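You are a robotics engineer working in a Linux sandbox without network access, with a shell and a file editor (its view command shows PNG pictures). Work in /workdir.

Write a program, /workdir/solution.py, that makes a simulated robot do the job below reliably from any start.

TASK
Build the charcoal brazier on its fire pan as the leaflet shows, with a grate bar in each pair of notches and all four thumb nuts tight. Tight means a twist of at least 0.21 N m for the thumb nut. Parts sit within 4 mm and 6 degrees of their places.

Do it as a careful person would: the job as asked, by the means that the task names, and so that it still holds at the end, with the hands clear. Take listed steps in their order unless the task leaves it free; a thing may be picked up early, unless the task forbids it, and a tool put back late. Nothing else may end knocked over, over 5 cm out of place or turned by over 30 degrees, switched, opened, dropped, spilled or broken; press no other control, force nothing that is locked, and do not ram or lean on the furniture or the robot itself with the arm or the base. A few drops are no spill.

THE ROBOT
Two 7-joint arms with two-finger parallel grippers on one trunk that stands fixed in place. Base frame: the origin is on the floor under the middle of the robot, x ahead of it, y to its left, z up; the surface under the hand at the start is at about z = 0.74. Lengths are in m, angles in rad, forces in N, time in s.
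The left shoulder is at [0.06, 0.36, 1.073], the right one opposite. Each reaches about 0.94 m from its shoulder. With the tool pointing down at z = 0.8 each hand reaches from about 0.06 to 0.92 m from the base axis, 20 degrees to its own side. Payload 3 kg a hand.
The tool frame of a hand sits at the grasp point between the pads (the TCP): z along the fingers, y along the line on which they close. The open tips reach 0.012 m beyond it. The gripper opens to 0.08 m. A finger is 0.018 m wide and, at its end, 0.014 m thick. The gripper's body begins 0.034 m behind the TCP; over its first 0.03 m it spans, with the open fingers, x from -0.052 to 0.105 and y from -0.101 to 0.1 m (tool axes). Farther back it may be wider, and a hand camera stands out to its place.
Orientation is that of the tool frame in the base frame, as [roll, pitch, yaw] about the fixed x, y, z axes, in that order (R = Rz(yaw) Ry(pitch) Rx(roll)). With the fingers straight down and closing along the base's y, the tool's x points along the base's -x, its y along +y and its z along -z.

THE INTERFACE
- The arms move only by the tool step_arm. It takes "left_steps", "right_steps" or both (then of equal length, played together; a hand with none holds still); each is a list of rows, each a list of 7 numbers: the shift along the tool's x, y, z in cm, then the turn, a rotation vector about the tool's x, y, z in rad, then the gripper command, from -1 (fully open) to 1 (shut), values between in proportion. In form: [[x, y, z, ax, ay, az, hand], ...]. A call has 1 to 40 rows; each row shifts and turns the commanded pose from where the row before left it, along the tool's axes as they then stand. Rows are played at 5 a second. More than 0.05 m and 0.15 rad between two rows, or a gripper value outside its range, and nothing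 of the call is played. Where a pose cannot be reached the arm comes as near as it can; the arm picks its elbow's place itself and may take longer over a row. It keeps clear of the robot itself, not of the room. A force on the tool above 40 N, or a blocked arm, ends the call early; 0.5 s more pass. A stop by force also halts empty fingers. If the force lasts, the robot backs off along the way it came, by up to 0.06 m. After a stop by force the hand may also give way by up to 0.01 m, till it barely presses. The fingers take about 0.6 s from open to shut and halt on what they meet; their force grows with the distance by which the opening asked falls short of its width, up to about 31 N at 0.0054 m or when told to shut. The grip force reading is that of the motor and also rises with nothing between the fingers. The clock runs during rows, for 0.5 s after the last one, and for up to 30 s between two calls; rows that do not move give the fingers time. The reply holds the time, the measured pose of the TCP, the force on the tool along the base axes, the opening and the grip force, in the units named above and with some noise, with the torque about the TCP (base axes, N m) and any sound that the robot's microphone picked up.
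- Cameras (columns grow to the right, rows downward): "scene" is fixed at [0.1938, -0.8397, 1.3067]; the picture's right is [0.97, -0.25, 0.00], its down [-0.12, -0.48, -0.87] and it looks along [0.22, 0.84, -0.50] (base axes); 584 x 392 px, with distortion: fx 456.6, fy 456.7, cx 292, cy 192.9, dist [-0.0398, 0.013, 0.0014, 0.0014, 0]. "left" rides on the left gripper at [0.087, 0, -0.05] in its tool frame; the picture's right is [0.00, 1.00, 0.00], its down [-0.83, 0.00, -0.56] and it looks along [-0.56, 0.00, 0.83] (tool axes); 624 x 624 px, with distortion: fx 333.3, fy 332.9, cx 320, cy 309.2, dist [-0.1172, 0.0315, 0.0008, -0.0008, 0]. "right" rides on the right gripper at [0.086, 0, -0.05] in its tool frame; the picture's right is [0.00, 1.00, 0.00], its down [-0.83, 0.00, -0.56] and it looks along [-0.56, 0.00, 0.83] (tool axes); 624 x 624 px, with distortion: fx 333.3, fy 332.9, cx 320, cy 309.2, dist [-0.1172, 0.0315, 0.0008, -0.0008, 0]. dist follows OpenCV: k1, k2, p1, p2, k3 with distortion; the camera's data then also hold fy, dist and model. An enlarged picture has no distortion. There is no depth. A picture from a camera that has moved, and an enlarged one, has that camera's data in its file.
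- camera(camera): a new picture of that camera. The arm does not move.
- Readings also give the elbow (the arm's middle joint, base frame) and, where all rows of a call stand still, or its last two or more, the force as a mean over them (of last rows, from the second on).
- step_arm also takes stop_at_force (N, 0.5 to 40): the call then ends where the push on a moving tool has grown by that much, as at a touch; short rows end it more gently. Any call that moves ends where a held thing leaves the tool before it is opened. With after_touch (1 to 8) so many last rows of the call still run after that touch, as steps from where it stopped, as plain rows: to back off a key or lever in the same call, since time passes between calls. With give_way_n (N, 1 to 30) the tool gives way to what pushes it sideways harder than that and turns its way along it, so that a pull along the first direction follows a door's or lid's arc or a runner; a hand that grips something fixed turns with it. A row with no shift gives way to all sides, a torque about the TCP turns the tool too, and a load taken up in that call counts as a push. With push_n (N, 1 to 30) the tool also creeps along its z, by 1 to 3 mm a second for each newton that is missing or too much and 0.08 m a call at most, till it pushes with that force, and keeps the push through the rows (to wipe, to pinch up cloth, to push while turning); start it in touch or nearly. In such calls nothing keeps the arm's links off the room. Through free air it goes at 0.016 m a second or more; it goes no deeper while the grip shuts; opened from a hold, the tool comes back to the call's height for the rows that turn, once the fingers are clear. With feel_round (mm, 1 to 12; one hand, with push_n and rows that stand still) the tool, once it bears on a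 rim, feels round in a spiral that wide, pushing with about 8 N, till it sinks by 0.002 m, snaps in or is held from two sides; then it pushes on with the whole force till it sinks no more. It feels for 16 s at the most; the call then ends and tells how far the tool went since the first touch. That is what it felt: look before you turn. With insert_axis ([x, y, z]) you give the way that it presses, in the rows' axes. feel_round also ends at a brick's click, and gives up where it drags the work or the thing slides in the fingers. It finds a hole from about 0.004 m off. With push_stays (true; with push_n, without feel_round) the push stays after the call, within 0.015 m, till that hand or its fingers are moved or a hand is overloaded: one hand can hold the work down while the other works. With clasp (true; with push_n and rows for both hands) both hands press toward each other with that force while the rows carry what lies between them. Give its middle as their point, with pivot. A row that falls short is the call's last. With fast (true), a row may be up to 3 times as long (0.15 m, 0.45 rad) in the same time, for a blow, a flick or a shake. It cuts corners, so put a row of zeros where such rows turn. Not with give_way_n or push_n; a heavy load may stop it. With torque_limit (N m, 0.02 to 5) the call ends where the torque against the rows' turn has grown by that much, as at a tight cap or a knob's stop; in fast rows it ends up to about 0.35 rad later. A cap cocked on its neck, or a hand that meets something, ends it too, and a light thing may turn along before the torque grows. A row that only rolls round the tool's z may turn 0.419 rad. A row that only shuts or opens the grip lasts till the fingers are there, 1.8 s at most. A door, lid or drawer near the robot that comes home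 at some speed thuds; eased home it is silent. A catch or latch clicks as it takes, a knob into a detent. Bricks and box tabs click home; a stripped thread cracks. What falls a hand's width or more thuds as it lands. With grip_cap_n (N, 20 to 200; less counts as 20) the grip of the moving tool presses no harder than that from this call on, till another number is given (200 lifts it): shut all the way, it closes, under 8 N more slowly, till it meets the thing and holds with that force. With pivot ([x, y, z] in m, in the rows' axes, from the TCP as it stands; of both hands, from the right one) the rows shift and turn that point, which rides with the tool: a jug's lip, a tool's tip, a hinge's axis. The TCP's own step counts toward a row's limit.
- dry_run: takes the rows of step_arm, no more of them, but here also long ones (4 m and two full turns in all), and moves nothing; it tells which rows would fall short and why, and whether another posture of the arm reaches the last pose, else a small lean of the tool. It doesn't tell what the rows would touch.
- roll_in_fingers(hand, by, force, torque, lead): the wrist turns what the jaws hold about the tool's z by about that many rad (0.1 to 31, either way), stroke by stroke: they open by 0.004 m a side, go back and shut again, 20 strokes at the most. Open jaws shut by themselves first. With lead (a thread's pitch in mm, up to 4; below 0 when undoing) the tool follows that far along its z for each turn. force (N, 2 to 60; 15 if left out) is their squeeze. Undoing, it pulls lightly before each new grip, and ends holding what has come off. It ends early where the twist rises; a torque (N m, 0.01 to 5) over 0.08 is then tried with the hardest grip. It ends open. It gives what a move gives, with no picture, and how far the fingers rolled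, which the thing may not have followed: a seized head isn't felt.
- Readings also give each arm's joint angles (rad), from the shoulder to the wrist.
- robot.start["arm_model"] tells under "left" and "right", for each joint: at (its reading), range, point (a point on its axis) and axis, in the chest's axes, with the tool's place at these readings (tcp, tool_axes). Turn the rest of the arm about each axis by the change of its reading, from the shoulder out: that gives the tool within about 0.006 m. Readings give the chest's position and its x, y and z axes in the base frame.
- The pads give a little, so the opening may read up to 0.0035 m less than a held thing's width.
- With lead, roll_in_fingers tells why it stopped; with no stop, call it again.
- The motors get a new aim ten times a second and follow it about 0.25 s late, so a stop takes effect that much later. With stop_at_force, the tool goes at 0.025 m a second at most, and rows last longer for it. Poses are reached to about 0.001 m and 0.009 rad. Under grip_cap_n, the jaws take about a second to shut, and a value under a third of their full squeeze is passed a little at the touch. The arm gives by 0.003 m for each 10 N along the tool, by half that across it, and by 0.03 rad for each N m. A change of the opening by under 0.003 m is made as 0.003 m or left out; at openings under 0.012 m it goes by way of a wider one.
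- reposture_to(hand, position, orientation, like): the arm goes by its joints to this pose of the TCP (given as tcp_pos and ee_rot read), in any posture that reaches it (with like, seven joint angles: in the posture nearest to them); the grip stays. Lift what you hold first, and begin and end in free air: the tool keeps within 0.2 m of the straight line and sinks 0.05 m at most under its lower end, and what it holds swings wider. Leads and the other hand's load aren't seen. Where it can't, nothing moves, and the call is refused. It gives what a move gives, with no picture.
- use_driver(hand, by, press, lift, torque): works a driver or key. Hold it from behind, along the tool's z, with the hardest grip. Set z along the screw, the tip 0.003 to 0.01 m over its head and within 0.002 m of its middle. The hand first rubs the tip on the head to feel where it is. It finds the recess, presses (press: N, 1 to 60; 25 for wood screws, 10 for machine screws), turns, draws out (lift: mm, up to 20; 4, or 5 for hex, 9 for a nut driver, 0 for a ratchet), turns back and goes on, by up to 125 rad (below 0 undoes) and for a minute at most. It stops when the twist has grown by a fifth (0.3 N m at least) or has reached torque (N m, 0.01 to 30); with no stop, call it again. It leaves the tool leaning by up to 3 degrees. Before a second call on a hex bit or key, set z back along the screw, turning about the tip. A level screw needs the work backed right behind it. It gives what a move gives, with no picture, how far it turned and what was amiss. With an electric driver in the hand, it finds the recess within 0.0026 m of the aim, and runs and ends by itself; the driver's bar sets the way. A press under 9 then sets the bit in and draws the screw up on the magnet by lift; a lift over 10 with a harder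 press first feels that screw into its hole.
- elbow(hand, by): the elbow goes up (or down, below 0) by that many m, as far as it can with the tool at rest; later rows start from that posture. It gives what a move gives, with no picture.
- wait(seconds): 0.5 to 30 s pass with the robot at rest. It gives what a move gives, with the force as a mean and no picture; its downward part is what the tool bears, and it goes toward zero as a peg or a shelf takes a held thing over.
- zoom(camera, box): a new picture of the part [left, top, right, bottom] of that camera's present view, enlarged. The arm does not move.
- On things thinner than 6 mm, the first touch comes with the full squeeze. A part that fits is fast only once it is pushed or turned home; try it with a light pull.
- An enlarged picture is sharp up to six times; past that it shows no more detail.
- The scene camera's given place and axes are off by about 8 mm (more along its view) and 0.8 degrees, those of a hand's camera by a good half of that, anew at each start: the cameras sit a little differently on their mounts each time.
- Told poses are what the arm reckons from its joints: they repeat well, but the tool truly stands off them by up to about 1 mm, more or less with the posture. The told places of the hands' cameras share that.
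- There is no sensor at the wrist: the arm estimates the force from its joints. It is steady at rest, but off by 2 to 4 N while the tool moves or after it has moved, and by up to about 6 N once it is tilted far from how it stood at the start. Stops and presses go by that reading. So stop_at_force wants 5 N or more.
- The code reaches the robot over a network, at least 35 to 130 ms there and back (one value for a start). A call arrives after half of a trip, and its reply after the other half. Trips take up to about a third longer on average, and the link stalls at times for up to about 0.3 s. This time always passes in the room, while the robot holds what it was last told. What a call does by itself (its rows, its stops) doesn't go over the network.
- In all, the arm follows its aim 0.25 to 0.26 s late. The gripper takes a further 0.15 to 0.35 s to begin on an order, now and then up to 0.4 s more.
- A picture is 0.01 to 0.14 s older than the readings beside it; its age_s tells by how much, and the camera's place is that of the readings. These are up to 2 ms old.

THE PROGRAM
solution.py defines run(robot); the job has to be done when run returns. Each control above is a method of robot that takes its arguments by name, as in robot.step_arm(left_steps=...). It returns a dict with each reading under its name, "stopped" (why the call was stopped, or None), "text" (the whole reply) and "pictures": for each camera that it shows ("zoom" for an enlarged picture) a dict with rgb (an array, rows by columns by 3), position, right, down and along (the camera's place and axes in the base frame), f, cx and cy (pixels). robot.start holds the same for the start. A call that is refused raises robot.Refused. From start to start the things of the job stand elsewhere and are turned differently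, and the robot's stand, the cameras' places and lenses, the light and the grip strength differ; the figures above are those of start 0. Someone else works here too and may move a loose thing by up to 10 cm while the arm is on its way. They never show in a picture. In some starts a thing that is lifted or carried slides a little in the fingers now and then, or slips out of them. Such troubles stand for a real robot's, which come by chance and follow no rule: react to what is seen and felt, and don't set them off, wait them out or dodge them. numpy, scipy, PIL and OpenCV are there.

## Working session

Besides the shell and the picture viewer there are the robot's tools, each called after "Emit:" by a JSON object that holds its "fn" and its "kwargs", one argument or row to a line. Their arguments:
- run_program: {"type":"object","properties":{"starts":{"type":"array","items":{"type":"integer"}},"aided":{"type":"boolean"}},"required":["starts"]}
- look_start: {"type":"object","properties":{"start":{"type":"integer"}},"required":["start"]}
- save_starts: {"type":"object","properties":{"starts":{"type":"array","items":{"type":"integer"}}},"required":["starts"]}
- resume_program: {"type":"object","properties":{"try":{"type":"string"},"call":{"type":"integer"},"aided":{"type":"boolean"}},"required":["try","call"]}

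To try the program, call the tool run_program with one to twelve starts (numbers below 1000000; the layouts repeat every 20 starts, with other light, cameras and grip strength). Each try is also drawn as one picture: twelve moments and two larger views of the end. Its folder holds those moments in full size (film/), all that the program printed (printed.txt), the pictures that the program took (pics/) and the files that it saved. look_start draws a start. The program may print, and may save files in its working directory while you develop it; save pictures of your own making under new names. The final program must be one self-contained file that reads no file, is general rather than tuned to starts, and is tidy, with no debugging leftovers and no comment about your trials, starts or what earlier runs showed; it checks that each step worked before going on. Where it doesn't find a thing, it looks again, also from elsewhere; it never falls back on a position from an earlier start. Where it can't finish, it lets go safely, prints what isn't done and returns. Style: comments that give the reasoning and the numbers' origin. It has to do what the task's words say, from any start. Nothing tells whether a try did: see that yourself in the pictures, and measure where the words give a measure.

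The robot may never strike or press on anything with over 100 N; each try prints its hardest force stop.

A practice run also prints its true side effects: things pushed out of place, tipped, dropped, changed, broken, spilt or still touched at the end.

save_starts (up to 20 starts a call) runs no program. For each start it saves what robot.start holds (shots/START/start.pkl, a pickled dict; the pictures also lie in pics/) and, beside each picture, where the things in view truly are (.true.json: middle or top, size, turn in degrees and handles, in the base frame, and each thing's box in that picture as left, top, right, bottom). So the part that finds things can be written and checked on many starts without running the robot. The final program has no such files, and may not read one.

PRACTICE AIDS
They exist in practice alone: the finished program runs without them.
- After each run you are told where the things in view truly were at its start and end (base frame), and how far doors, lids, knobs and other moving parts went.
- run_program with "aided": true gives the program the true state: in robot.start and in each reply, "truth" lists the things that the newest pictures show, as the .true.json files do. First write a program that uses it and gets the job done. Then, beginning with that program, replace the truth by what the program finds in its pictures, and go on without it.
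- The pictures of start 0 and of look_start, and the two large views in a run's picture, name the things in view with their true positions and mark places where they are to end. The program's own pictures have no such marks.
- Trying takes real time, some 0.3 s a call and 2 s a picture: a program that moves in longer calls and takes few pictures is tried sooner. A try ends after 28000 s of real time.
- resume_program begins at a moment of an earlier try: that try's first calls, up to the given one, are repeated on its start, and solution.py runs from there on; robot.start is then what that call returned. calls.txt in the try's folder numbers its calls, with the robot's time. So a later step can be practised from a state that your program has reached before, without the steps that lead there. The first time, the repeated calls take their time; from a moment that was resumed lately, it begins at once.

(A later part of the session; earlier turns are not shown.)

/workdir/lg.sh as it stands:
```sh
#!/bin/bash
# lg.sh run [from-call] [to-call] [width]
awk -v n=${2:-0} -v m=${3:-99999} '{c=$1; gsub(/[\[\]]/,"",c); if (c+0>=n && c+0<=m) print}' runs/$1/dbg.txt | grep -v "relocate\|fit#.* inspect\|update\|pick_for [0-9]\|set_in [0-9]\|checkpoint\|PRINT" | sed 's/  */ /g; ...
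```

Emit:
{"fn": "run_program", "kwargs": {
  "starts": [4,1,13,11,5,7,10,15],
  "aided": true
}}

```text
start 4: the program ran to its end; ended at 1263 s after 1141 calls; force stops 0; side effects: brazier bar is still touched; picture: runs/030_start4/film.png
truly, at the start (base frame, m): grooved post middle [0.312, -0.047, 0.785], turned 172.0 degrees; grate bar middle [0.223, 0.329, 0.748], turned -86.0 degrees; grooved post middle [0.261, -0.038, 0.785], turned 156.0 degrees; grate bar middle [0.281, 0.478, 0.748], turned -88.0 degrees; grooved post middle [0.249, 0.04, 0.785], turned 54.0 degrees; grate bar middle [0.335, 0.468, 0.748], turned -88.0 degrees; grooved post middle [0.417, -0.268, 0.785], turned -62.0 degrees; grate bar middle [0.38, 0.438, 0.748], turned -87.0 degrees; vented wind plate middle [0.508, -0.132, 0.791], turned -114.0 degrees; notched side plate middle [0.426, -0.095, 0.791], turned -114.0 degrees; top rail middle [0.435, 0.573, 0.744], turned -88.0 degrees; vented wind plate middle [0.549, -0.151, 0.791], turned -114.0 degrees; notched side plate middle [0.467, -0.114, 0.791], turned -114.0 degrees; top rail middle [0.637, 0.548, 0.744], turned -22.0 degrees; thumb nut middle [0.479, 0.374, 0.747], turned -45.0 degrees; thumb nut middle [0.33, -0.233, 0.747], turned -57.0 degrees
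truly, at the end (base frame, m): grooved post middle [0.305, 0.045, 0.809], turned 180.0 degrees; grate bar middle [0.271, 0.326, 0.773], turned -107.0 degrees; grooved post middle [0.496, 0.044, 0.809], turned -179.0 degrees; grate bar middle [0.381, 0.16, 0.845], turned -90.0 degrees; grooved post middle [0.305, 0.275, 0.809], turned 0.0 degrees; grate bar middle [0.421, 0.16, 0.845], turned -90.0 degrees; grooved post middle [0.496, 0.275, 0.809], turned 0.0 degrees; grate bar middle [0.461, 0.16, 0.845], turned -90.0 degrees; vented wind plate middle [0.305, 0.16, 0.807], turned -90.0 degrees; notched side plate middle [0.401, 0.044, 0.807], turned 0.0 degrees; top rail middle [0.435, 0.573, 0.744], turned -88.0 degrees; vented wind plate middle [0.496, 0.16, 0.807], turned -90.0 degrees; notched side plate middle [0.401, 0.275, 0.807], turned 0.0 degrees; top rail middle [0.637, 0.548, 0.744], turned -22.0 degrees; thumb nut middle [0.33, -0.233, 0.747], turned -57.0 degrees; thumb nut middle [0.57, 0.069, 0.747], turned 159.0 degrees
Setback: no post was found that can be taken.
Setback: the vented wind plate has slid in the fingers.
Setback: the left arm finds no way to where it is needed.
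Setback: the left arm finds no way to where it is needed.
Setback: the left arm finds no way to where it is needed.
Setback: the left arm finds no way to where it is needed.
Setback: the left arm finds no way to where it is needed.
Setback: the left arm finds no way to where it is needed.
Setback: the left arm finds no way to where it is needed.
Setback: the left arm finds no way to where it is needed.
FAILED
Setback: the left arm finds no way to where it is needed.
Setback: the left arm finds no way to where it is needed.
Setback: the left arm finds no way to where it is needed.
Setback: the left arm finds no way to where it is needed.
Setback: the left arm finds no way to where it is needed.
Setback: the left arm finds no way to where it is needed.
Setback: the left arm finds no way to where it is needed.
Setback: the left arm finds no way to where it is needed.
END 11

start 1: the program ran to its end; ended at 1106 s after 733 calls; force stops 0; side effects: none; picture: runs/030_start1/film.png
truly, at the start (base frame, m): grooved post middle [0.4, -0.129, 0.785], turned -32.0 degrees; grate bar middle [0.293, 0.426, 0.748], turned -84.0 degrees; grooved post middle [0.393, -0.263, 0.785], turned 95.0 degrees; grate bar middle [0.338, 0.405, 0.748], turned -90.0 degrees; grooved post middle [0.406, -0.359, 0.785], turned -45.0 degrees; grate bar middle [0.387, 0.39, 0.748], turned 93.0 degrees; grooved post middle [0.313, -0.241, 0.785], turned -63.0 degrees; grate bar middle [0.43, 0.422, 0.748], turned -88.0 degrees; vented wind plate middle [0.556, -0.218, 0.791], turned -89.0 degrees; notched side plate middle [0.466, -0.219, 0.791], turned -89.0 degrees; top rail middle [0.478, 0.408, 0.744], turned -94.0 degrees; vented wind plate middle [0.601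, -0.217, 0.791], turned -89.0 degrees; notched side plate middle [0.511, -0.218, 0.791], turned -89.0 degrees; top rail middle [0.654, 0.467, 0.744], turned 142.0 degrees; thumb nut middle [0.602, 0.273, 0.747], turned -60.0 degrees; thumb nut middle [0.601, 0.119, 0.747], turned -126.0 degrees
truly, at the end (base frame, m): grooved post middle [0.545, 0.226, 0.809], turned 0.0 degrees; grate bar middle [0.293, 0.426, 0.748], turned -84.0 degrees; grooved post middle [0.546, -0.005, 0.809], turned 90.0 degrees; grate bar middle [0.338, 0.405, 0.748], turned -90.0 degrees; grooved post middle [0.436, -0.098, 0.753], turned 9.0 degrees; grate bar middle [0.387, 0.39, 0.748], turned 93.0 degrees; grooved post middle [0.354, 0.225, 0.809], turned 0.0 degrees; grate bar middle [0.43, 0.422, 0.748], turned -88.0 degrees; vented wind plate middle [0.556, -0.218, 0.791], turned -89.0 degrees; notched side plate middle [0.466, -0.219, 0.791], turned -90.0 degrees; top rail middle [0.478, 0.408, 0.744], turned -94.0 degrees; vented wind plate middle [0.601, -0.217, 0.791], turned -89.0 degrees; notched side plate middle [0.511, -0.218, 0.791], turned -89.0 degrees; top rail middle [0.654, 0.467, 0.744], turned 142.0 degrees; thumb nut middle [0.609, 0.341, 0.747], turned -151.0 degrees; thumb nut middle [0.327, -0.345, 0.747], turned -171.0 degrees
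Setback: the post slipped out of the fingers.
Setback: the post slipped out of the fingers.
Setback: no post was found that can be taken.
Setback: no post was found that can be taken.
Setback: no post was found that can be taken.
Setback: no post was found that can be taken.
Setback: no post was found that can be taken.
Setback: no post was found that can be taken.
Setback: no post was found that can be taken.
FAILED
END 3

start 13: the program ran to its end; ended at 2149 s after 1232 calls; force stops 0; side effects: none; picture: runs/030_start13/film.png
truly, at the start (base frame, m): grooved post middle [0.541, -0.424, 0.785], turned -24.0 degrees; grate bar middle [0.245, 0.259, 0.748], turned -86.0 degrees; grooved post middle [0.323, -0.416, 0.785], turned -91.0 degrees; grate bar middle [0.297, 0.302, 0.748], turned -87.0 degrees; grooved post middle [0.485, -0.401, 0.785], turned 146.0 degrees; grate bar middle [0.342, 0.298, 0.748], turned -92.0 degrees; grooved post middle [0.533, -0.281, 0.785], turned 175.0 degrees; grate bar middle [0.39, 0.298, 0.748], turned -91.0 degrees; vented wind plate middle [0.391, -0.258, 0.791], turned -97.0 degrees; notched side plate middle [0.301, -0.248, 0.791], turned -97.0 degrees; top rail middle [0.442, 0.305, 0.744], turned 89.0 degrees; vented wind plate middle [0.436, -0.263, 0.791], turned -97.0 degrees; notched side plate middle [0.346, -0.253, 0.791], turned -97.0 degrees; top rail middle [0.597, 0.362, 0.744], turned 88.0 degrees; thumb nut middle [0.58, -0.03, 0.747], turned 56.0 degrees; thumb nut middle [0.557, -0.13, 0.747], turned 19.0 degrees
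truly, at the end (base frame, m): grooved post middle [0.495, 0.125, 0.809], turned 90.0 degrees; grate bar middle [0.34, 0.01, 0.845], turned -90.0 degrees; grooved post middle [0.306, -0.106, 0.809], turned -2.0 degrees; grate bar middle [0.46, 0.011, 0.845], turned -90.0 degrees; grooved post middle [0.496, -0.106, 0.809], turned -179.0 degrees; grate bar middle [0.42, 0.01, 0.845], turned -90.0 degrees; grooved post middle [0.305, 0.124, 0.809], turned -180.0 degrees; grate bar middle [0.38, 0.01, 0.845], turned -90.0 degrees; vented wind plate middle [0.305, 0.009, 0.807], turned -89.0 degrees; notched side plate middle [0.401, -0.106, 0.807], turned -180.0 degrees; top rail middle [0.4, 0.125, 0.858], turned -180.0 degrees; vented wind plate middle [0.495, 0.01, 0.807], turned -90.0 degrees; notched side plate middle [0.4, 0.125, 0.807], turned 0.0 degrees; top rail middle [0.401, -0.106, 0.858], turned 0.0 degrees; thumb nut middle [0.304, 0.124, 0.869], turned 81.0 degrees; thumb nut middle [0.305, -0.106, 0.869], turned -23.0 degrees
Setback: the right arm could not reach where it was sent.
END 18

start 11: the program ran to its end; ended at 2640 s after 1651 calls; force stops 0; side effects: none; picture: runs/030_start11/film.png
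truly, at the start (base frame, m): grooved post middle [0.595, 0.03, 0.785], turned 28.0 degrees; grate bar middle [0.241, 0.198, 0.748], turned 86.0 degrees; grooved post middle [0.48, -0.109, 0.785], turned 20.0 degrees; grate bar middle [0.291, 0.381, 0.748], turned -93.0 degrees; grooved post middle [0.393, -0.387, 0.785], turned -85.0 degrees; grate bar middle [0.34, 0.386, 0.748], turned -90.0 degrees; grooved post middle [0.336, -0.332, 0.785], turned 148.0 degrees; grate bar middle [0.378, 0.356, 0.748], turned -89.0 degrees; vented wind plate middle [0.512, -0.252, 0.791], turned -101.0 degrees; notched side plate middle [0.423, -0.235, 0.791], turned -101.0 degrees; top rail middle [0.427, 0.358, 0.744], turned -92.0 degrees; vented wind plate middle [0.556, -0.26, 0.791], turned -101.0 degrees; notched side plate middle [0.468, -0.243, 0.791], turned -101.0 degrees; top rail middle [0.502, 0.359, 0.744], turned -76.0 degrees; thumb nut middle [0.602, 0.25, 0.747], turned -171.0 degrees; thumb nut middle [0.335, -0.145, 0.747], turned -28.0 degrees
truly, at the end (base frame, m): grooved post middle [0.494, 0.175, 0.809], turned 1.0 degrees; grate bar middle [0.459, 0.059, 0.845], turned 90.0 degrees; grooved post middle [0.304, 0.175, 0.809], turned 0.0 degrees; grate bar middle [0.34, 0.059, 0.845], turned 90.0 degrees; grooved post middle [0.495, -0.055, 0.809], turned 0.0 degrees; grate bar middle [0.379, 0.059, 0.845], turned -89.0 degrees; grooved post middle [0.304, -0.056, 0.809], turned 180.0 degrees; grate bar middle [0.419, 0.062, 0.845], turned -90.0 degrees; vented wind plate middle [0.304, 0.061, 0.807], turned -90.0 degrees; notched side plate middle [0.4, -0.055, 0.807], turned -180.0 degrees; top rail middle [0.399, 0.175, 0.858], turned 0.0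 degrees; vented wind plate middle [0.495, 0.06, 0.807], turned -90.0 degrees; notched side plate middle [0.399, 0.175, 0.807], turned 0.0 degrees; top rail middle [0.4, -0.055, 0.858], turned -180.0 degrees; thumb nut middle [0.494, 0.175, 0.869], turned 127.0 degrees; thumb nut middle [0.495, -0.055, 0.869], turned -45.0 degrees
Setback: the right arm was stopped: stopped in row 4 (right hand): the held thing left the tool.
Setback: the post slipped out of the fingers.
Setback: the left arm could not reach where it was sent.
Setback: the grate bar is no longer where it was.
Setback: the top rail slipped out of the fingers.
Setback: the thumb nut slipped out of the fingers.
END 18

start 5: the program ran to its end; ended at 2143 s after 1155 calls; force stops 0; side effects: none; picture: runs/030_start5/film.png
truly, at the start (base frame, m): grooved post middle [0.349, -0.117, 0.785], turned 87.0 degrees; grate bar middle [0.322, 0.281, 0.748], turned -88.0 degrees; grooved post middle [0.422, -0.331, 0.785], turned -154.0 degrees; grate bar middle [0.38, 0.36, 0.748], turned -93.0 degrees; grooved post middle [0.324, -0.339, 0.785], turned 4.0 degrees; grate bar middle [0.433, 0.35, 0.748], turned 85.0 degrees; grooved post middle [0.484, -0.108, 0.785], turned 143.0 degrees; grate bar middle [0.486, 0.346, 0.748], turned -89.0 degrees; vented wind plate middle [0.606, -0.285, 0.791], turned -114.0 degrees; notched side plate middle [0.523, -0.249, 0.791], turned -114.0 degrees; top rail middle [0.528, 0.364, 0.744], turned -91.0 degrees; vented wind plate middle [0.647, -0.303, 0.791], turned -114.0 degrees; notched side plate middle [0.564, -0.267, 0.791], turned -114.0 degrees; top rail middle [0.59, 0.357, 0.744], turned -87.0 degrees; thumb nut middle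 [0.72, 0.428, 0.747], turned -19.0 degrees; thumb nut middle [0.331, 0.057, 0.747], turned -144.0 degrees
truly, at the end (base frame, m): grooved post middle [0.595, 0.175, 0.809], turned 89.0 degrees; grate bar middle [0.56, 0.06, 0.845], turned -90.0 degrees; grooved post middle [0.593, -0.056, 0.809], turned -90.0 degrees; grate bar middle [0.479, 0.059, 0.845], turned -90.0 degrees; grooved post middle [0.403, -0.055, 0.809], turned 0.0 degrees; grate bar middle [0.518, 0.059, 0.845], turned 90.0 degrees; grooved post middle [0.405, 0.175, 0.809], turned 89.0 degrees; grate bar middle [0.439, 0.06, 0.845], turned 90.0 degrees; vented wind plate middle [0.404, 0.061, 0.807], turned -91.0 degrees; notched side plate middle [0.5, 0.175, 0.807], turned 0.0 degrees; top rail middle [0.499, 0.174, 0.858], turned 0.0 degrees; vented wind plate middle [0.594, 0.059, 0.807], turned -90.0 degrees; notched side plate middle [0.498, -0.055, 0.807], turned 180.0 degrees; top rail middle [0.499, -0.056, 0.858], turned 0.0 degrees; thumb nut middle [0.404, 0.175, 0.869], turned -35.0 degrees; thumb nut middle [0.594, 0.174, 0.869], turned 137.0 degrees
Setback: the thumb nut slipped out of the fingers.
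END 18

start 7: the program ran to its end; ended at 2263 s after 1327 calls; force stops 0; side effects: none; picture: runs/030_start7/film.png
truly, at the start (base frame, m): grooved post middle [0.313, -0.106, 0.785], turned -143.0 degrees; grate bar middle [0.277, 0.419, 0.748], turned -99.0 degrees; grooved post middle [0.397, -0.1, 0.785], turned -41.0 degrees; grate bar middle [0.338, 0.438, 0.748], turned -92.0 degrees; grooved post middle [0.529, -0.35, 0.785], turned -8.0 degrees; grate bar middle [0.377, 0.431, 0.748], turned -92.0 degrees; grooved post middle [0.41, -0.205, 0.785], turned -152.0 degrees; grate bar middle [0.437, 0.388, 0.748], turned -91.0 degrees; vented wind plate middle [0.572, -0.178, 0.791], turned -75.0 degrees; notched side plate middle [0.485, -0.201, 0.791], turned -75.0 degrees; top rail middle [0.488, 0.46, 0.744], turned -84.0 degrees; vented wind plate middle [0.616, -0.167, 0.791], turned -75.0 degrees; notched side plate middle [0.529, -0.19, 0.791], turned -75.0 degrees; top rail middle [0.561, 0.398, 0.744], turned -89.0 degrees; thumb nut middle [0.612, 0.304, 0.747], turned -12.0 degrees; thumb nut middle [0.412, -0.274, 0.747], turned -179.0 degrees
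truly, at the end (base frame, m): grooved post middle [0.545, 0.225, 0.809], turned -90.0 degrees; grate bar middle [0.389, 0.11, 0.845], turned 90.0 degrees; grooved post middle [0.544, -0.005, 0.809], turned -89.0 degrees; grate bar middle [0.429, 0.11, 0.845], turned -90.0 degrees; grooved post middle [0.355, 0.226, 0.809], turned 1.0 degrees; grate bar middle [0.469, 0.11, 0.845], turned -90.0 degrees; grooved post middle [0.355, -0.006, 0.809], turned -90.0 degrees; grate bar middle [0.51, 0.109, 0.845], turned -90.0 degrees; vented wind plate middle [0.545, 0.11, 0.807], turned -90.0 degrees; notched side plate middle [0.45, 0.226, 0.807], turned 0.0 degrees; top rail middle [0.45, -0.006, 0.858], turned 0.0 degrees; vented wind plate middle [0.355, 0.109, 0.807], turned -90.0 degrees; notched side plate middle [0.45, -0.005, 0.807], turned 180.0 degrees; top rail middle [0.449, 0.225, 0.858], turned 0.0 degrees; thumb nut middle [0.544, 0.225, 0.869], turned -13.0 degrees; thumb nut middle [0.354, 0.225, 0.869], turned -133.0 degrees
Setback: the thumb nut slipped out of the fingers.
Setback: the thumb nut slipped out of the fingers.
Setback: the thumb nut slipped out of the fingers.
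END 18

start 10: the program ran to its end; ended at 2704 s after 1459 calls; force stops 0; side effects: none; picture: runs/030_start10/film.png
truly, at the start (base frame, m): grooved post middle [0.408, -0.157, 0.785], turned -127.0 degrees; grate bar middle [0.299, 0.414, 0.748], turned -90.0 degrees; grooved post middle [0.399, -0.226, 0.785], turned -175.0 degrees; grate bar middle [0.346, 0.346, 0.748], turned -89.0 degrees; grooved post middle [0.373, -0.379, 0.785], turned -78.0 degrees; grate bar middle [0.388, 0.357, 0.748], turned -90.0 degrees; grooved post middle [0.608, -0.111, 0.785], turned 34.0 degrees; grate bar middle [0.422, 0.39, 0.748], turned -91.0 degrees; vented wind plate middle [0.578, -0.258, 0.791], turned -98.0 degrees; notched side plate middle [0.489, -0.245, 0.791], turned -98.0 degrees; top rail middle [0.476, 0.367, 0.744], turned -88.0 degrees; vented wind plate middle [0.623, -0.264, 0.791], turned -98.0 degrees; notched side plate middle [0.533, -0.252, 0.791], turned -98.0 degrees; top rail middle [0.559, 0.365, 0.744], turned -95.0 degrees; thumb nut middle [0.606, -0.014, 0.747], turned 82.0 degrees; thumb nut middle [0.414, -0.305, 0.747], turned 161.0 degrees
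truly, at the end (base frame, m): grooved post middle [0.545, 0.174, 0.809], turned -88.0 degrees; grate bar middle [0.389, 0.059, 0.845], turned 90.0 degrees; grooved post middle [0.545, -0.056, 0.809], turned -90.0 degrees; grate bar middle [0.509, 0.059, 0.845], turned -90.0 degrees; grooved post middle [0.355, -0.055, 0.809], turned -1.0 degrees; grate bar middle [0.43, 0.06, 0.845], turned -90.0 degrees; grooved post middle [0.355, 0.175, 0.809], turned -2.0 degrees; grate bar middle [0.47, 0.059, 0.845], turned -90.0 degrees; vented wind plate middle [0.354, 0.06, 0.807], turned -90.0 degrees; notched side plate middle [0.45, 0.174, 0.807], turned 0.0 degrees; top rail middle [0.448, -0.056, 0.858], turned 180.0 degrees; vented wind plate middle [0.545, 0.059, 0.807], turned -90.0 degrees; notched side plate middle [0.449, -0.056, 0.807], turned 180.0 degrees; top rail middle [0.45, 0.174, 0.858], turned 0.0 degrees; thumb nut middle [0.355, 0.175, 0.869], turned -39.0 degrees; thumb nut middle [0.354, -0.055, 0.869], turned -150.0 degrees
Setback: the thumb nut is no longer where it was.
Setback: the top rail does not go into its place.
Setback: the top rail does not go into its place.
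END 18

start 15: the program ran to its end; ended at 2189 s after 1216 calls; force stops 1, the hardest at 40 N; side effects: none; picture: runs/030_start15/film.png
truly, at the start (base frame, m): grooved post middle [0.618, -0.097, 0.785], turned -132.0 degrees; grate bar middle [0.264, 0.411, 0.748], turned -91.0 degrees; grooved post middle [0.717, -0.162, 0.785], turned 130.0 degrees; grate bar middle [0.335, 0.412, 0.748], turned -95.0 degrees; grooved post middle [0.304, -0.208, 0.785], turned -79.0 degrees; grate bar middle [0.394, 0.438, 0.748], turned -92.0 degrees; grooved post middle [0.495, -0.379, 0.785], turned -76.0 degrees; grate bar middle [0.445, 0.419, 0.748], turned -86.0 degrees; vented wind plate middle [0.498, -0.206, 0.791], turned -78.0 degrees; notched side plate middle [0.41, -0.225, 0.791], turned -78.0 degrees; top rail middle [0.496, 0.434, 0.744], turned 91.0 degrees; vented wind plate middle [0.542, -0.197, 0.791], turned -78.0 degrees; notched side plate middle [0.454, -0.215, 0.791], turned -78.0 degrees; top rail middle [0.563, 0.396, 0.744], turned -83.0 degrees; thumb nut middle [0.633, 0.303, 0.747], turned -171.0 degrees; thumb nut middle [0.285, -0.106, 0.747], turned -33.0 degrees
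truly, at the end (base frame, m): grooved post middle [0.544, -0.006, 0.809], turned -89.0 degrees; grate bar middle [0.389, 0.109, 0.845], turned 90.0 degrees; grooved post middle [0.354, -0.004, 0.809], turned -178.0 degrees; grate bar middle [0.429, 0.11, 0.845], turned -90.0 degrees; grooved post middle [0.544, 0.225, 0.809], turned -90.0 degrees; grate bar middle [0.469, 0.109, 0.845], turned -90.0 degrees; grooved post middle [0.353, 0.225, 0.809], turned -90.0 degrees; grate bar middle [0.509, 0.11, 0.845], turned -90.0 degrees; vented wind plate middle [0.353, 0.11, 0.807], turned -90.0 degrees; notched side plate middle [0.449, 0.225, 0.807], turned 0.0 degrees; top rail middle [0.449, 0.225, 0.858], turned 180.0 degrees; vented wind plate middle [0.544, 0.11, 0.807], turned -90.0 degrees; notched side plate middle [0.449, -0.005, 0.807], turned 179.0 degrees; top rail middle [0.449, -0.005, 0.858], turned 0.0 degrees; thumb nut middle [0.354, -0.005, 0.869], turned 79.0 degrees; thumb nut middle [0.544, 0.225, 0.869], turned -35.0 degrees
Setback: the left arm could not reach where it was sent.
Setback: the left arm could not reach where it was sent.
Setback: the left arm could not reach where it was sent.
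END 18
```

```bash
cd /workdir && grep -n "PRINT" runs/030_start4/dbg.txt | head -4; ./lg.sh 030_start4 1000 1112 230 | grep -v "measure_pan\|true in hand\|held\|probe\|lower 0\|inspect" | tail -32
```

```text
49:[218] PRINT Setback: no post was found that can be taken.
99:[379] PRINT Setback: the vented wind plate has slid in the fingers.
264:[961] PRINT Setback: the left arm finds no way to where it is needed.
278:[973] PRINT Setback: the left arm finds no way to where it is needed.
[1083] dry put_back left: row 1 (row 1: the arm would meet the robot's body; short by 0.034 m and 0.0 rad; another posture of the arm reaches the last
[1084] dry put_back left: row 1 (row 1: the arm would meet the robot's body; short by 0.034 m and 0.0 rad; another posture of the arm reaches the last
[1085] dry put_back left: row 1 (row 1: the arm would meet the robot's body; short by 0.034 m and 0.0 rad; another posture of the arm reaches the last
[1086] dry put_back left: row 1 (row 1: the arm would meet the robot's body; short by 0.034 m and 0.0 rad; another posture of the arm reaches the last
[1087] dry put_back left: row 1 (row 1: the arm would meet the robot's body; short by 0.034 m and 0.0 rad; another posture of the arm reaches the last
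[1088] dry put_back left: row 1 (row 1: the arm would meet the robot's body; short by 0.034 m and 0.0 rad; another posture of the arm reaches the last
[1089] dry put_back left: row 1 (row 1: the arm would meet the robot's body; short by 0.034 m and 0.0 rad; another posture of the arm reaches the last
[1090] dry put_back left: row 1 (row 1: the arm would meet the robot's body; short by 0.034 m and 0.0 rad; another posture of the arm reaches the last
[1091] dry put_back left: row 1 (row 1: the arm would meet the robot's body; short by 0.034 m and 0.0 rad; another posture of the arm reaches the last
[1092] dry travel left: row 1 (row 1: the arm would meet the robot's body; short by 0.034 m and 0.0 rad; another posture of the arm reaches the last
[1093] dry travel left: row 1 (row 1: the arm would meet the robot's body; short by 0.034 m and 0.0 rad; another posture of the arm reaches the last
[1093] set_down TROUBLE the left arm finds no way to where it is needed
[1094] dry put_back left: row 1 (row 1: the arm would meet the robot's body; short by 0.034 m and 0.0 rad; another posture of the arm reaches the last
[1095] dry put_back left: row 1 (row 1: the arm would meet the robot's body; short by 0.034 m and 0.0 rad; another posture of the arm reaches the last
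[1096] dry put_back left: row 1 (row 1: the arm would meet the robot's body; short by 0.034 m and 0.0 rad; another posture of the arm reaches the last
[1097] dry put_back left: row 1 (row 1: the arm would meet the robot's body; short by 0.034 m and 0.0 rad; another posture of the arm reaches the last
[1098] dry put_back left: row 1 (row 1: the arm would meet the robot's body; short by 0.034 m and 0.0 rad; another posture of the arm reaches the last
[1099] dry put_back left: row 1 (row 1: the arm would meet the robot's body; short by 0.034 m and 0.0 rad; another posture of the arm reaches the last
[1100] dry put_back left: row 1 (row 1: the arm would meet the robot's body; short by 0.034 m and 0.0 rad; another posture of the arm reaches the last
[1101] dry put_back left: row 1 (row 1: the arm would meet the robot's body; short by 0.034 m and 0.0 rad; another posture of the arm reaches the last
[1102] dry put_back left: row 1 (row 1: the arm would meet the robot's body; short by 0.034 m and 0.0 rad; another posture of the arm reaches the last
[1103] dry put_back left: row 1 (row 1: the arm would meet the robot's body; short by 0.034 m and 0.0 rad; another posture of the arm reaches the last
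[1104] dry travel left: row 1 (row 1: the arm would meet the robot's body; short by 0.034 m and 0.0 rad; another posture of the arm reaches the last
[1105] dry travel left: row 1 (row 1: the arm would meet the robot's body; short by 0.034 m and 0.0 rad; another posture of the arm reaches the last
[1105] set_down TROUBLE the left arm finds no way to where it is needed
[1106] dry put_back left: row 1 (row 1: the arm would meet the robot's body; short by 0.034 m and 0.0 rad; another posture of the arm reaches the last
[1107] dry put_back left: row 1 (row 1: the arm would meet the robot's body; short by 0.034 m and 0.0 rad; another posture of the arm reaches the last
[1108] dry put_back left: row 1 (row 1: the arm would meet the robot's body; short by 0.034 m and 0.0 rad; another posture of the arm reaches the last
[1109] dry put_back left: row 1 (row 1: the arm would meet the robot's body; short by 0.034 m and 0.0 rad; another posture of the arm reaches the last
[1110] dry put_back left: row 1 (row 1: the arm would meet the robot's body; short by 0.034 m and 0.0 rad; another posture of the arm reaches the last
[1111] dry put_back left: row 1 (row 1: the arm would meet the robot's body; short by 0.034 m and 0.0 rad; another posture of the arm reaches the last
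[1112] dry put_back left: row 1 (row 1: the arm would meet the robot's body; short by 0.034 m and 0.0 rad; another posture of the arm reaches the last
```

```bash
cd /workdir && ./lg.sh 030_start1 170 480 200 | grep -v "measure_pan\|held\|probe\|inspect" | head -50; grep update runs/030_start1/dbg.txt | tail -1 | cut -c1-500
```

```text
[174] take left thumb nut [600.7 120.2 0. ] w 0.0278 g 22.4 F [0.7 -0.6 -2.1]
[178] lower -0.1 [] [0.4 -0.6 -0.1 -0.3 -0.2 0. ] [-1.3 -0.4 5.4]
[180] set_down [550. 312.2 747. -90. 0. 0. ]
[180] shunt True thumb nut [600.7 120.2 747. 0. 0. 0. ]
[192] take TROUBLE the post slipped out of the fingers
[218] unwind right
[230] fit#12 find_plates rack 0.55 [0.1 0.5 0. -0.1 0. 0. ]
[234] unwind left
[254] take left post [401.6 -128.5 -122.2] w 0.026 g 22.4 F [0.4 -1.6 -3.3]
[257] true in hand [1. -0.7 -40.1] tilt 0
[264] true in hand [1. -0. -39.6] tilt 0
[272] lower 0.3 [] [-0.9 0.2 0.3 -0.1 -0.1 -0. ] [1.3 -1.6 -0.4]
[295] take left post [313.2 -240.1 -152.8] w 0.026 g 22.0 F [1.4 0.3 -1.7]
[298] true in hand [0. 0.3 -40.1] tilt 1
[305] true in hand [-0.2 0.3 -39.9] tilt 1
[313] lower 0.2 [] [0.4 -0.5 0.2 -0.1 0.3 -0. ] [1.2 0. 1. ]
[336] take left post [393.3 -261.4 -84.8] w 0.026 g 22.1 F [0.9 -0.1 -1.9]
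[339] true in hand [1.1 -0.1 -39.1] tilt 0
[346] true in hand [0.9 -0.5 -40. ] tilt 0
[354] lower 0.2 [] [-0.1 0.5 0.2 0.2 -0.1 0.1] [1.6 -1.1 1.5]
[369] unwind right
[381] take right post [406. -359. 45.2] w 0.026 g 21.9 F [1.1 -0.1 -1.7]
[383] set_in TROUBLE the post slipped out of the fingers
[409] unwind left
[421] fit#51 find_plates rack 0.52 [-0.4 -0.4 0. -0.1 0. 0. ]
[425] unwind right
[433] shunt False fallen post [435. -96.5 753. 99.5 0. 0. ]
[433] shunt False fallen post [435. -96.5 753. -80.5 0. 0. ]
[433] shunt False fallen post [435. -96.5 753. -80.5 0. 0. ]
[433] stand_up False [435. -96.5 753. -80.5 0. 0. ]
[433] push False [435. -96.5 753. -80.5 0. 0. ]
[433] pick_for TROUBLE no post was found that can be taken
[458] unwind left
[470] fit#58 find_plates rack 0.54 [0.1 0.5 0. 0.1 0. 0. ]
[474] unwind right
[715] update [('notched', 466, -218), ('notched', 511, -218), ('vented ', 556, -217), ('vented ', 601, -217), ('fallen ', 435, -96), ('top rai', 476, 409), ('top rai', 652, 468), ('grate b', 429, 423), ('grate b', 291, 427), ('grate b', 337, 406), ('grate b', 386, 391), ('thumb n', 327, -345), ('thumb n', 292, -136), ('thumb n', 548, 312), ('thumb n', 608, 342)] 27s
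```

```bash
cd /workdir && for r in 029_start0 030_start{13,11,5,7,10,15} 026_start{3,6,11,13,14} 022_start{3,6,12}; do echo $r; grep "take .* thumb nut\|TROUBLE the thumb nut" runs/$r/dbg.txt | sed 's/ F \[.*//; s/thumb nut//; s/  */ /g' | cut -c1-80 | paste -sd' ' | sed 's/take //g; s/ g [0-9.]*//g'; done
```

```text
029_start0
[1161] right [ 640.5 -121.5 67.5] w 0.0271 [1210] left [569.7 220.1 0. ] w 0.0276 [1259] right [ 335.1 -141.1 90. ] w 0.0276 [1310] left [571.5 33.5 0. ] w 0.0276 [1328] left [ 551.5 233. -135. ] w 0.0271 [1330] measure_pan TROUBLE the slipped out of the fingers [1330] set_in TROUBLE the slipped out of the fingers [1392] left [ 528. 250.3 -112.5] w 0.0271
030_start13
[155] left [ 250.4 -119.1 0. ] w 0.0277 [178] right [ 557.2 -129.9 0. ] w 0.0272 [201] left [581.2 105.9 0. ] w 0.0274 [224] right [580.1 -29.9 0. ] w 0.0277 [1044] right [ 610.6 -231.5 67.5] w 0.0271 [1094] left [520.4 279.3 -67.5] w 0.0275 [1140] left [521.5 219.4 -90. ] w 0.0277 [1190] left [ 582.2 -172.3 0. ] w 0.0271
030_start11
[184] right [581.4 200.4 0. ] w 0.0274 [1332] right [ 609.6 -401.6 67.5] w 0.0278 [1384] left [601.7 249.1 -22.5] w 0.0278 [1434] right [ 334. -145.1 90. ] w 0.0278 [1506] TROUBLE the slipped out of the fingers [1506] shunt TROUBLE the slipped out of the fingers [1506] pick_for TROUBLE the slipped out of the fingers [1593] right [ 262.1 -232.2 0. ] w 0.027 [1611] right [ 490.2 -416. 67.5] w 0.0277
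030_start5
[890] left [ 351.1 -210.8 157.5] w 0.0275 [892] measure_pan TROUBLE the slipped out of the fingers [892] set_in TROUBLE the slipped out of the fingers [954] left [719.6 428.1 -67.5] w 0.0275 [1005] left [330.4 57.3 0. ] w 0.0279 [1057] right [ 395.2 -136.2 90. ] w 0.0272 [1112] left [748.6 354.5 -45. ] w 0.0272
030_start7
[926] right [ 412.5 -275. 45. ] w 0.0269 [980] left [610. 443.1 -45. ] w 0.0277 [982] measure_pan TROUBLE the slipped out of the fingers [982] set_in TROUBLE the slipped out of the fingers [1044] left [613. 303.5 0. ] w 0.0271 [1046] measure_pan TROUBLE the slipped out of the fingers [1046] set_in TROUBLE the slipped out of the fingers [1108] TROUBLE the slipped out of the fingers [1170] left [613. 304.7 -90. ] w 0.0269 [1217] left [ 321.8 -320.8 -112.5] w 0.0271 [1266] left [540.4 288.3 0. ] w 0.0276 [1284] left [ 580.9 293.9 -112.5] w 0.0271
030_start10
[151] TROUBLE the is no longer where it was [151] shunt TROUBLE the is no longer where it was [205] left [606.4 114.3 0. ] w 0.0279 [228] right [606. -16. 0.] w 0.0276 [1260] right [ 580.7 -449.7 45. ] w 0.0276 [1310] left [640.8 330.5 -45. ] w 0.0273 [1365] right [ 424.6 -434.6 45. ] w 0.0279 [1416] right [ 414.2 -306.9 22.5] w 0.0273
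030_start15
[1010] right [ 412.6 -382.8 67.5] w 0.0277 [1063] left [ 284.8 -105.7 -90. ] w 0.0277 [1112] left [679. 475.5 -45. ] w 0.0273 [1167] left [633.1 302.8 0. ] w 0.0273
026_start3
[151] left [567.6 238.6 0. ] w 0.0272 [170] left [598. 27.6 0. ] w 0.028 [967] left [640.1 360.3 -67.5] w 0.0278 [1013] left [639.8 300.3 -45. ] w 0.0272 [1063] left [606. 91.9 180. ] w 0.028 [1147] right [ 311.4 -314.2 0. ] w 0.0275 [1165] right [ 490.6 -449.6 90. ] w 0.0275
026_start6
[1160] left [633.7 224.7 -90. ] w 0.0277 [1209] left [530.4 161.7 -90. ] w 0.0278 [1256] right [ 331. -540.6 0. ] w 0.0275 [1411] right [ 310. -365.4 0. ] w 0.0277 [1431] left [369.1 180. -90. ] w 0.0278
026_start11
[922] right [ 334.6 -144.6 90. ] w 0.0278 [971] left [601.9 249.9 0. ] w 0.0274 [1019] left [581.6 200.3 -22.5] w 0.0278
026_start13
[154] left [ 250.1 -118.7 0. ] w 0.0277 [175] right [ 557.6 -130.6 0. ] w 0.0272 [1033] right [ 581. -179.7 90. ] w 0.0272 [1083] left [519.6 210.9 -90. ] w 0.0278 [1133] right [579.9 -30.5 157.5] w 0.0274
026_start14
[151] left [552.6 78.1 0. ] w 0.0281 [969] right [ 481.6 -438.8 67.5] w 0.0275 [1016] left [587.1 303.5 -67.5] w 0.0278 [1061] left [611.8 148.5 -22.5] w 0.0281 [1157] right [ 474.8 -165.9 0. ] w 0.0273 [1175] right [ 518.4 -179.8 112.5] w 0.0281
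022_start3
[144] left [567.5 239. 0. ] w 0.0272 [161] left [597.3 27.6 0. ] w 0.028
022_start6

022_start12
[133] left [566.4 229.3 0. ] w 0.0273 [152] right [238.8 64.4 0. ] w 0.0276 [735] left [ 222.9 -242.9 0. ] w 0.0279 [753] right [ 551.5 -360.8 90. ] w 0.0273 [797] left [ 370.8 -88.8 -135. ] w 0.0274 [839] left [595.7 290.9 -22.5] w 0.0277 [882] left [579.9 359.7 -0. ] w 0.0272
```

```bash
cd /workdir && for s in 5 7 10; do echo $s; grep "true in hand" runs/030_start$s/dbg.txt | sed 's/true in hand//; s/tilt/t/; s/  */ /g; s/\[ /[/g' | awk 'NR%2==0' | paste -sd' ' | cut -c1-900; done; sed -n '976,984p;1040,1047p;1104,1110p' runs/030_start7/calls.txt | paste -sd' '; ls runs/030_start7/pics | tail -3; ls runs/030_start7 | grep -v "^fit\|^ck"
```

```text
5
[164] [-0.9 0.6 -39.4] t 1 [209] [-1.3 -0.3 -39.9] t 0 [250] [-0.4 -0.5 -40. ] t 0 [296] [0.6 -0. -39.8] t 0 [347] [16.2 0.1 -37.6] t 0 [408] [16.8 0. -37.6] t 0 [469] [-5.2 0.7 -39.6] t 0 [530] [-3.1 0.2 -37.5] t 0 [583] [34.1 -0.7 -9.2] t 2 [635] [35.7 0. -6.4] t 0 [683] [34.6 -0.2 -6.9] t 0 [748] [36.2 0.3 -7.5] t 0 [796] [14.9 -0.2 -10.3] t 0 [847] [15.4 0. -10.4] t 0 [963] [1.5 0.4 -9. ] t 0 [1014] [0.9 0. -6.8] t 0
7
[164] [-0.4 -0. -39.8] t 1 [210] [-0.1 0.7 -39.3] t 0 [252] [0.5 0.4 -39.8] t 0 [294] [-0. 0.3 -40.6] t 0 [341] [18.4 0.3 -38.8] t 0 [402] [17.4 0.9 -38.3] t 0 [463] [-0.5 -0.3 -38. ] t 0 [524] [-3.4 0.3 -39.4] t 0 [581] [34.6 -0.3 -9.2] t 2 [662] [34.9 0.4 -6.9] t 1 [710] [35.2 -0.1 -7.5] t 0 [780] [35.2 -0.1 -6.8] t 0 [828] [14.2 0.6 -11.6] t 1 [879] [13.9 -0.1 -10.7] t 1 [935] [0.6 0.2 -8.2] t 1 [1179] [-0.9 0.6 -8.2] t 0
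10
[260] [0.2 -1. -40.4] t 0 [305] [0.2 0.6 -40.6] t 0 [346] [-0.6 0.8 -41. ] t 0 [387] [-0.6 0.3 -39.8] t 0 [435] [18.6 0.7 -37.5] t 0 [496] [18.7 0.4 -38.8] t 0 [557] [0.4 0.4 -39.2] t 0 [618] [-1.5 -0.3 -37.5] t 0 [671] [35.9 -0.2 -6.6] t 0 [723] [35.8 38.3 -60.2] t 0 [771] [34. -0.3 -7.8] t 0 [844] [35. -0. -7.] t 0 [896] [13.4 -0.6 -9.8] t 1 [928] [13.2 0.3 -10.2] t 1 [1026] [13. -0.2 -10.6] t 0 [1058] [12.1 -0.3 -10.7] t 0 [1156] [12.3 -0.5 -10.4] t 0 [1213] [12.3 0.2 -10.8] t 1 [1269] [-0.1 0.8 -7.8] t 0 [1426] [-0.2 0.8 -8.3] t 0
976 1346.9 s zoom 977 1348.2 s step_arm 978 1349.9 s step_arm 979 1351.8 s step_arm 980 1353.2 s step_arm 981 1353.3 s dry_run 982 1355.7 s step_arm 983 1357.3 s step_arm 984 1358.2 s step_arm 1040 1416.8 s zoom 1041 1418.1 s step_arm 1042 1420.0 s step_arm 1043 1421.5 s step_arm 1044 1422.9 s step_arm 1045 1423.0 s dry_run 1046 1424.2 s step_arm 1047 1425.6 s step_arm 1104 1484.5 s zoom 1105 1485.7 s step_arm 1106 1487.7 s step_arm 1107 1489.2 s step_arm 1108 1490.8 s step_arm 1109 1492.2 s step_arm 1110 1496.5 s step_arm
989_right.png
990_zoom.json
990_zoom.png
calls.txt
dbg.txt
film
film.png
pics
printed.txt
solution.py
```

```bash
cd /workdir && ./lg.sh 030_start4 850 962 250 | grep -v "measure_pan\|true in hand\|held\|probe\|lower 0\|inspect" | tail -22;  grep "take left grate" runs/030_start4/dbg.txt | tail -1
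```

```text
[859] shunt False grate bar [222.1 329.2 748. 94.4 0. 0. ]
[862] unwind left
[873] unwind left
[889] unwind right
[901] stroke [197.2 418.1 757.9 4.4 29.8 -0. ] [282.6 414.8 757.9 -18.5 29.8 0. ]
[901] push True [222.9 328.7 748. 94.5 0. 0. ]
[901] shunt False grate bar [230.1 329.8 748. 91.1 0. 0. ]
[905] unwind left
[916] unwind left
[932] unwind right
[944] stroke [210.4 420. 757.9 1.1 29.8 -0. ] [295.5 411.7 757.9 -21.9 29.8 0. ]
[944] push True [230.9 329.5 748. 90.9 0. 0. ]
[948] unwind left
[959] take left grate bar [271.4 324.8 72.7] w 0.0097 g 40.3 F [1.4 -0.4 -3.5]
[960] dry travel left: row 1 (row 1: the arm would meet the robot's body; short by 0.034 m and 0.0 rad; another posture of the arm reaches the last
[961] dry travel left: row 1 (row 1: the arm would meet the robot's body; short by 0.034 m and 0.0 rad; another posture of the arm reaches the last
[961] set_down TROUBLE the left arm finds no way to where it is needed
[961] shunt TROUBLE the left arm finds no way to where it is needed
[961] pick_for TROUBLE the left arm finds no way to where it is needed
[962] dry put_back left: row 1 (row 1: the arm would meet the robot's body; short by 0.034 m and 0.0 rad; another posture of the arm reaches the last
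[959] take left grate bar [271.4 324.8  72.7] w 0.0097 g 40.3 F [ 1.4 -0.4 -3.5] q [-1.4 -1.3  1.8  3.   1.8  1.8  0. ] 0s
```

```bash
cd /workdir && for f in runs/0{22,23,24,25,26,29,30}_*/dbg.txt; do awk -v f=$(basename $(dirname $f)) '/ take (left|right)/{t=$0} /left the tool/{match($0,/p \[[^]]*\]/); p=substr($0,RSTART,RLENGTH); match(t,/(left|right).*\] w/); print f, $1, substr(t,RSTART,RLENGTH-2), "(" substr(t,1,6) ")", p}' $f; done | sed 's/  */ /g' | cut -c1-140; grep -h "out of reach" runs/030_*/dbg.txt | grep -v dry | cut -c1-420 | head -4; for s in 13 11 15; do grep -B1 -A1 "out of reach" runs/030_start$s/dbg.txt | grep -v "out of reach" | cut -c1-150; done; grep -n "stopped in row" runs/030_start15/dbg.txt | cut -c1-300
```

```text
022_start0 [194] left post [565.6 137.7 -54.1] ([156] ) p [ 0.3346 -0.2154 0.8491]
022_start11 [193] left post [594.4 28.9 -61.7] ([154] ) p [ 0.4794 -0.1083 0.8481]
022_start4 [1256] left thumb nut [ 329.3 -233.2 22.5] ([986] ) p [0.3199 0.2602 0.8764]
022_start6 [231] right post [ 549.5 -459.1 18.3] ([141] ) p [ 0.259 -0.2984 0.8505]
026_start0 [693] left grate bar [290.9 394.2 85.2] ([691] ) p [0.2902 0.3941 0.9529]
026_start11 [861] left top rail [426. 358.6 -92.3] ([847] ) p [0.3853 0.174 0.9123]
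029_start0 [1330] left thumb nut [ 551.5 233. -135. ] ([1328]) p [0.5514 0.2328 0.893 ]
030_start1 [192] left thumb nut [600.7 120.2 0. ] ([174] ) p [ 0.4004 -0.128 0.8493]
030_start1 [383] right post [ 406. -359. 45.2] ([381] ) p [0.4427 0.0176 1.0619]
030_start11 [292] right post [ 478.7 -109. 110.4] ([251] ) p [ 0.3929 -0.3873 0.85 ]
030_start11 [292] right post [ 478.7 -109. 110.4] ([251] ) 
030_start11 [292] right post [ 478.7 -109. 110.4] ([251] ) 
030_start11 [1164] left top rail [501.4 358.6 -76.4] ([1162]) p [0.4774 0.3104 0.9406]
030_start11 [1506] right thumb nut [ 334. -145.1 90. ] ([1434]) p [ 0.2628 -0.2345 0.7816]
030_start5 [892] left thumb nut [ 351.1 -210.8 157.5] ([890] ) p [ 0.3637 -0.19 0.9202]
030_start7 [982] left thumb nut [610. 443.1 -45. ] ([980] ) p [0.5218 0.2563 1.0042]
030_start7 [1046] left thumb nut [613. 303.5 0. ] ([1044]) p [0.6123 0.3034 0.8916]
030_start7 [1108] left thumb nut [613. 303.5 0. ] ([1044]) p [0.6122 0.3037 0.78 ]
[854]    step_arm left p [0.3398 0.4213 0.8126] F [-0.5, 1.9, -0.1] w 0.0259 | left hand out of reach, approached as far as the arm can: row 16 (row 16: the arm would meet the robot's body; short by 0.003 m and 0.0 rad) 
[359]    step_arm right p [ 0.3243 -0.417   0.9062] F [-1.6, 1.6, 0.8] w 0.042 | right hand out of reach, approached as far as the arm can: row 11 (row 11: the arm would meet the robot's body; short by 0.004 m and 0.0 rad) 
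[660]    step_arm left p [0.339  0.4478 0.8086] F [-1.9, -0.9, 0.4] w 0.0257 | left hand out of reach, approached as far as the arm can: row 16 (row 16: joint 4 at its end (1 is at the shoulder); short by 0.004 m and 0.0 rad)  stops so far: 1, the hardest at 40 N
[714]    step_arm left p [0.3379 0.447  0.8083] F [-1.8, -1.4, 1.3] w 0.0265 | left hand out of reach, approached as far as the arm can: row 17 (row 17: joint 4 at its end (1 is at the shoulder); short by 0.003 m and 0.0 rad)  stops so far: 1, the hardest at 40 N
[358]   fit#40 relocate post 0.88 [ 0.4 -0.7  0.  -0.3  0.   0. ]
[359] take TROUBLE the right arm could not reach where it was sent
[853]   fit#119 relocate grate bar 0.74 [-2.  -0.8  0.   0.1  0.   0. ]
[854] take TROUBLE the left arm could not reach where it was sent
[659]   fit#106 relocate grate bar 0.76 [-1.2  0.1  0.  -0.1  0.   0. ]
[660] take TROUBLE the left arm could not reach where it was sent
--
[713]   fit#113 relocate grate bar 0.79 [-1.2 -0.5  0.  -0.1  0.   0. ]
[714] take TROUBLE the left arm could not reach where it was sent
[714] PRINT Setback: the left arm could not reach where it was sent.
[715] PRINT Setback: the left arm could not reach where it was sent.
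13:[153]    step_arm left p [ 0.3042 -0.2086  0.8249] F [-2.0, 0.4, 1.6] w 0.0257 |  stops so far: 1, the hardest at 40 N stopped in row 2 (left hand): the force on the tool passed its limit at 40 N (the readings are from after the stop); the commanded pose is now the measured one
287:[1027]    step_arm right p [0.3546 0.2243 0.8848] F [-1.0, -0.2, 0.8] w 0.0277 |  the right tool went since the first touch: [0.0, -0.0008, -0.0069] stops so far: 1, the hardest at 40 N stopped in row 5 (right hand): it sank and bears again, or is held from two sides; the commanded pose is now t
309:[1080]    step_arm left p [0.5445 0.2251 0.8847] F [-2.2, -2.5, 1.1] w 0.0277 |  the left tool went since the first touch: [-0.0008, 0.0011, -0.0072] stops so far: 1, the hardest at 40 N stopped in row 5 (left hand): it sank and bears again, or is held from two sides; the commanded pose is now t
328:[1130]    step_arm left p [ 0.545  -0.0059  0.884 ] F [-1.2, -2.0, 1.1] w 0.0273 |  the left tool went since the first touch: [-0.0006, 0.0008, -0.0072] stops so far: 1, the hardest at 40 N stopped in row 5 (left hand): it sank and bears again, or is held from two sides; the commanded pose is no
349:[1185]    step_arm left p [ 0.3544 -0.0058  0.8842] F [-2.4, -1.8, 2.5] w 0.0269 |  the left tool went since the first touch: [-0.0003, 0.0016, -0.0069] stops so far: 1, the hardest at 40 N stopped in row 5 (left hand): it sank and bears again, or is held from two sides; the commanded pose is no
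```

```bash
cd /workdir && ./lg.sh 029_start0 1381 1426 150 | grep "held\|true in"; grep "fit#.*thumb nut" runs/029_start0/dbg.txt | tail -12 | cut -c1-90; for s in 5 7 11; do grep "held\|^\[[0-9]*\] inspect" runs/030_start$s/dbg.txt | tail -18 | cut -c1-100 | awk 'NR%3!=2' | tail -8; echo; done
```

```text
[1395] true in hand [2.4 -0.2 -7.2] tilt 180
[1401] true in hand [2.7 0.3 -7.6] tilt 180
[1402] fit#87 held 0.54 [-0.1 -6.8] -> [3.4 0.4 -9.8 -0. -1.2 0.1]
[1402] fit#88 held 0.53 [-0.1 -6.8] -> [3.4 0.4 -9.7 -0. -1.4 0.1]
[1292]   fit#70 inspect thumb nut 0.68 [-0.1 -0.7  0.3  0.   0.   0. ]
[1292]   fit#71 inspect thumb nut 0.69 [-0.1 -0.8 -7.7  0.   0.   0. ]
[1303]   fit#72 relocate thumb nut 0.72 [0.7 0.5 0.  0.  0.  0. ]
[1306]   fit#73 relocate thumb nut 0.83 [-0.1  0.2  0.   0.   0.   0. ]
[1321]   fit#74 relocate thumb nut 0.79 [-0.1  1.9  0.  -0.   0.   0. ]
[1324]   fit#75 relocate thumb nut 0.81 [ 0.1  0.3  0.  -0.   0.   0. ]
[1380]   fit#80 inspect thumb nut 0.19 [-2.2  2.1 -3.   0.   0.   0. ]
[1380]   fit#81 inspect thumb nut 0.12 [ 0.1  0.2 -7.6  0.   0.   0. ]
[1385]   fit#82 relocate thumb nut 0.71 [-1.9  0.1  0.   0.   0.   0. ]
[1388]   fit#83 relocate thumb nut 0.62 [-1.9  0.1  0.   0.   0.   0. ]
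[1425]   fit#89 inspect thumb nut 0.62 [-0.9  0.5 -2.3  0.   0.   0. ]
[1425]   fit#90 inspect thumb nut 0.62 [ -0.8   0.2 -10.5   0.    0.    0. ]
[964]   fit#161 held 0.83 [ 0.3 -8.9] -> [-1.1 -0.5 -8.1 -0.  -0.6  0.3]
[992] inspect [-0.5  0.6  1.4  0.   0.   0. ] 0s
[1015]   fit#170 held 0.77 [-0.1 -7.3] -> [-0.9 -0.8 -6.9  0.  -0.2 -0.3]
[1040] inspect [-0.7  0.3  0.6 -0.   0.   0. ] 1s
[1067]   fit#179 held 0.44 [-0.  -9.2] -> [  3.7   0.7 -12.8   0.   -1.1  -0. ]
[1095] inspect [-0.8 -1.2  0.  -0.   0.   0. ] 1s
[1123]   fit#189 held 0.83 [ 0.2 -8.6] -> [  0.5  -0.9 -11.6   0.    0.1   0.1]
[1148] inspect [-1.1  0.6  1.6 -0.   0.   0. ] 0s

[1096] inspect None 0s
[1158] inspect None 0s
[1180]   fit#186 held 0.79 [-0.6 -8.4] -> [-0.8  0.2 -7.8  0.  -0.3 -0. ]
[1204] inspect [-0.2  0.2  0.7  0.   0.   0. ] 1s
[1228]   fit#196 held 0.82 [ 0.3 -8.4] -> [-1.   0.7 -7.8 -0.  -0.2  0.4]
[1252] inspect [-0.3  0.   0.5  0.   0.   0. ] 1s
[1295]   fit#208 held 0.84 [-0.4 -8.8] -> [-0.9  0.6 -8.2 -0.  -0.8  0.7]
[1320] inspect [-1.1  0.5  0.7 -0.   0.   0. ] 0s

[1367] inspect [-1.4 -0.8  0.5  0.   0.   0. ] 1s
[1394]   fit#199 held 0.81 [-0.6 -8. ] -> [-1.  -1.  -7.   0.  -0.5 -1. ]
[1417] inspect [0.1 0.3 1.  0.  0.  0. ] 1s
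[1445]   fit#209 held 0.79 [-0.7 -9.8] -> [-2.   0.9 -8.9 -0.  -0.7  0.3]
[1468] inspect [ 0.3  0.3  0.4 -0.   0.   0. ] 0s
[1556] inspect None 0s
[1622]   fit#228 held 0.80 [ 0.7 -9.9] -> [-0.1  0.8 -8.8  0.  -1.  -0.3]
[1644] inspect [-0.3 -0.4  1.1 -0.   0.   0. ] 0s
```

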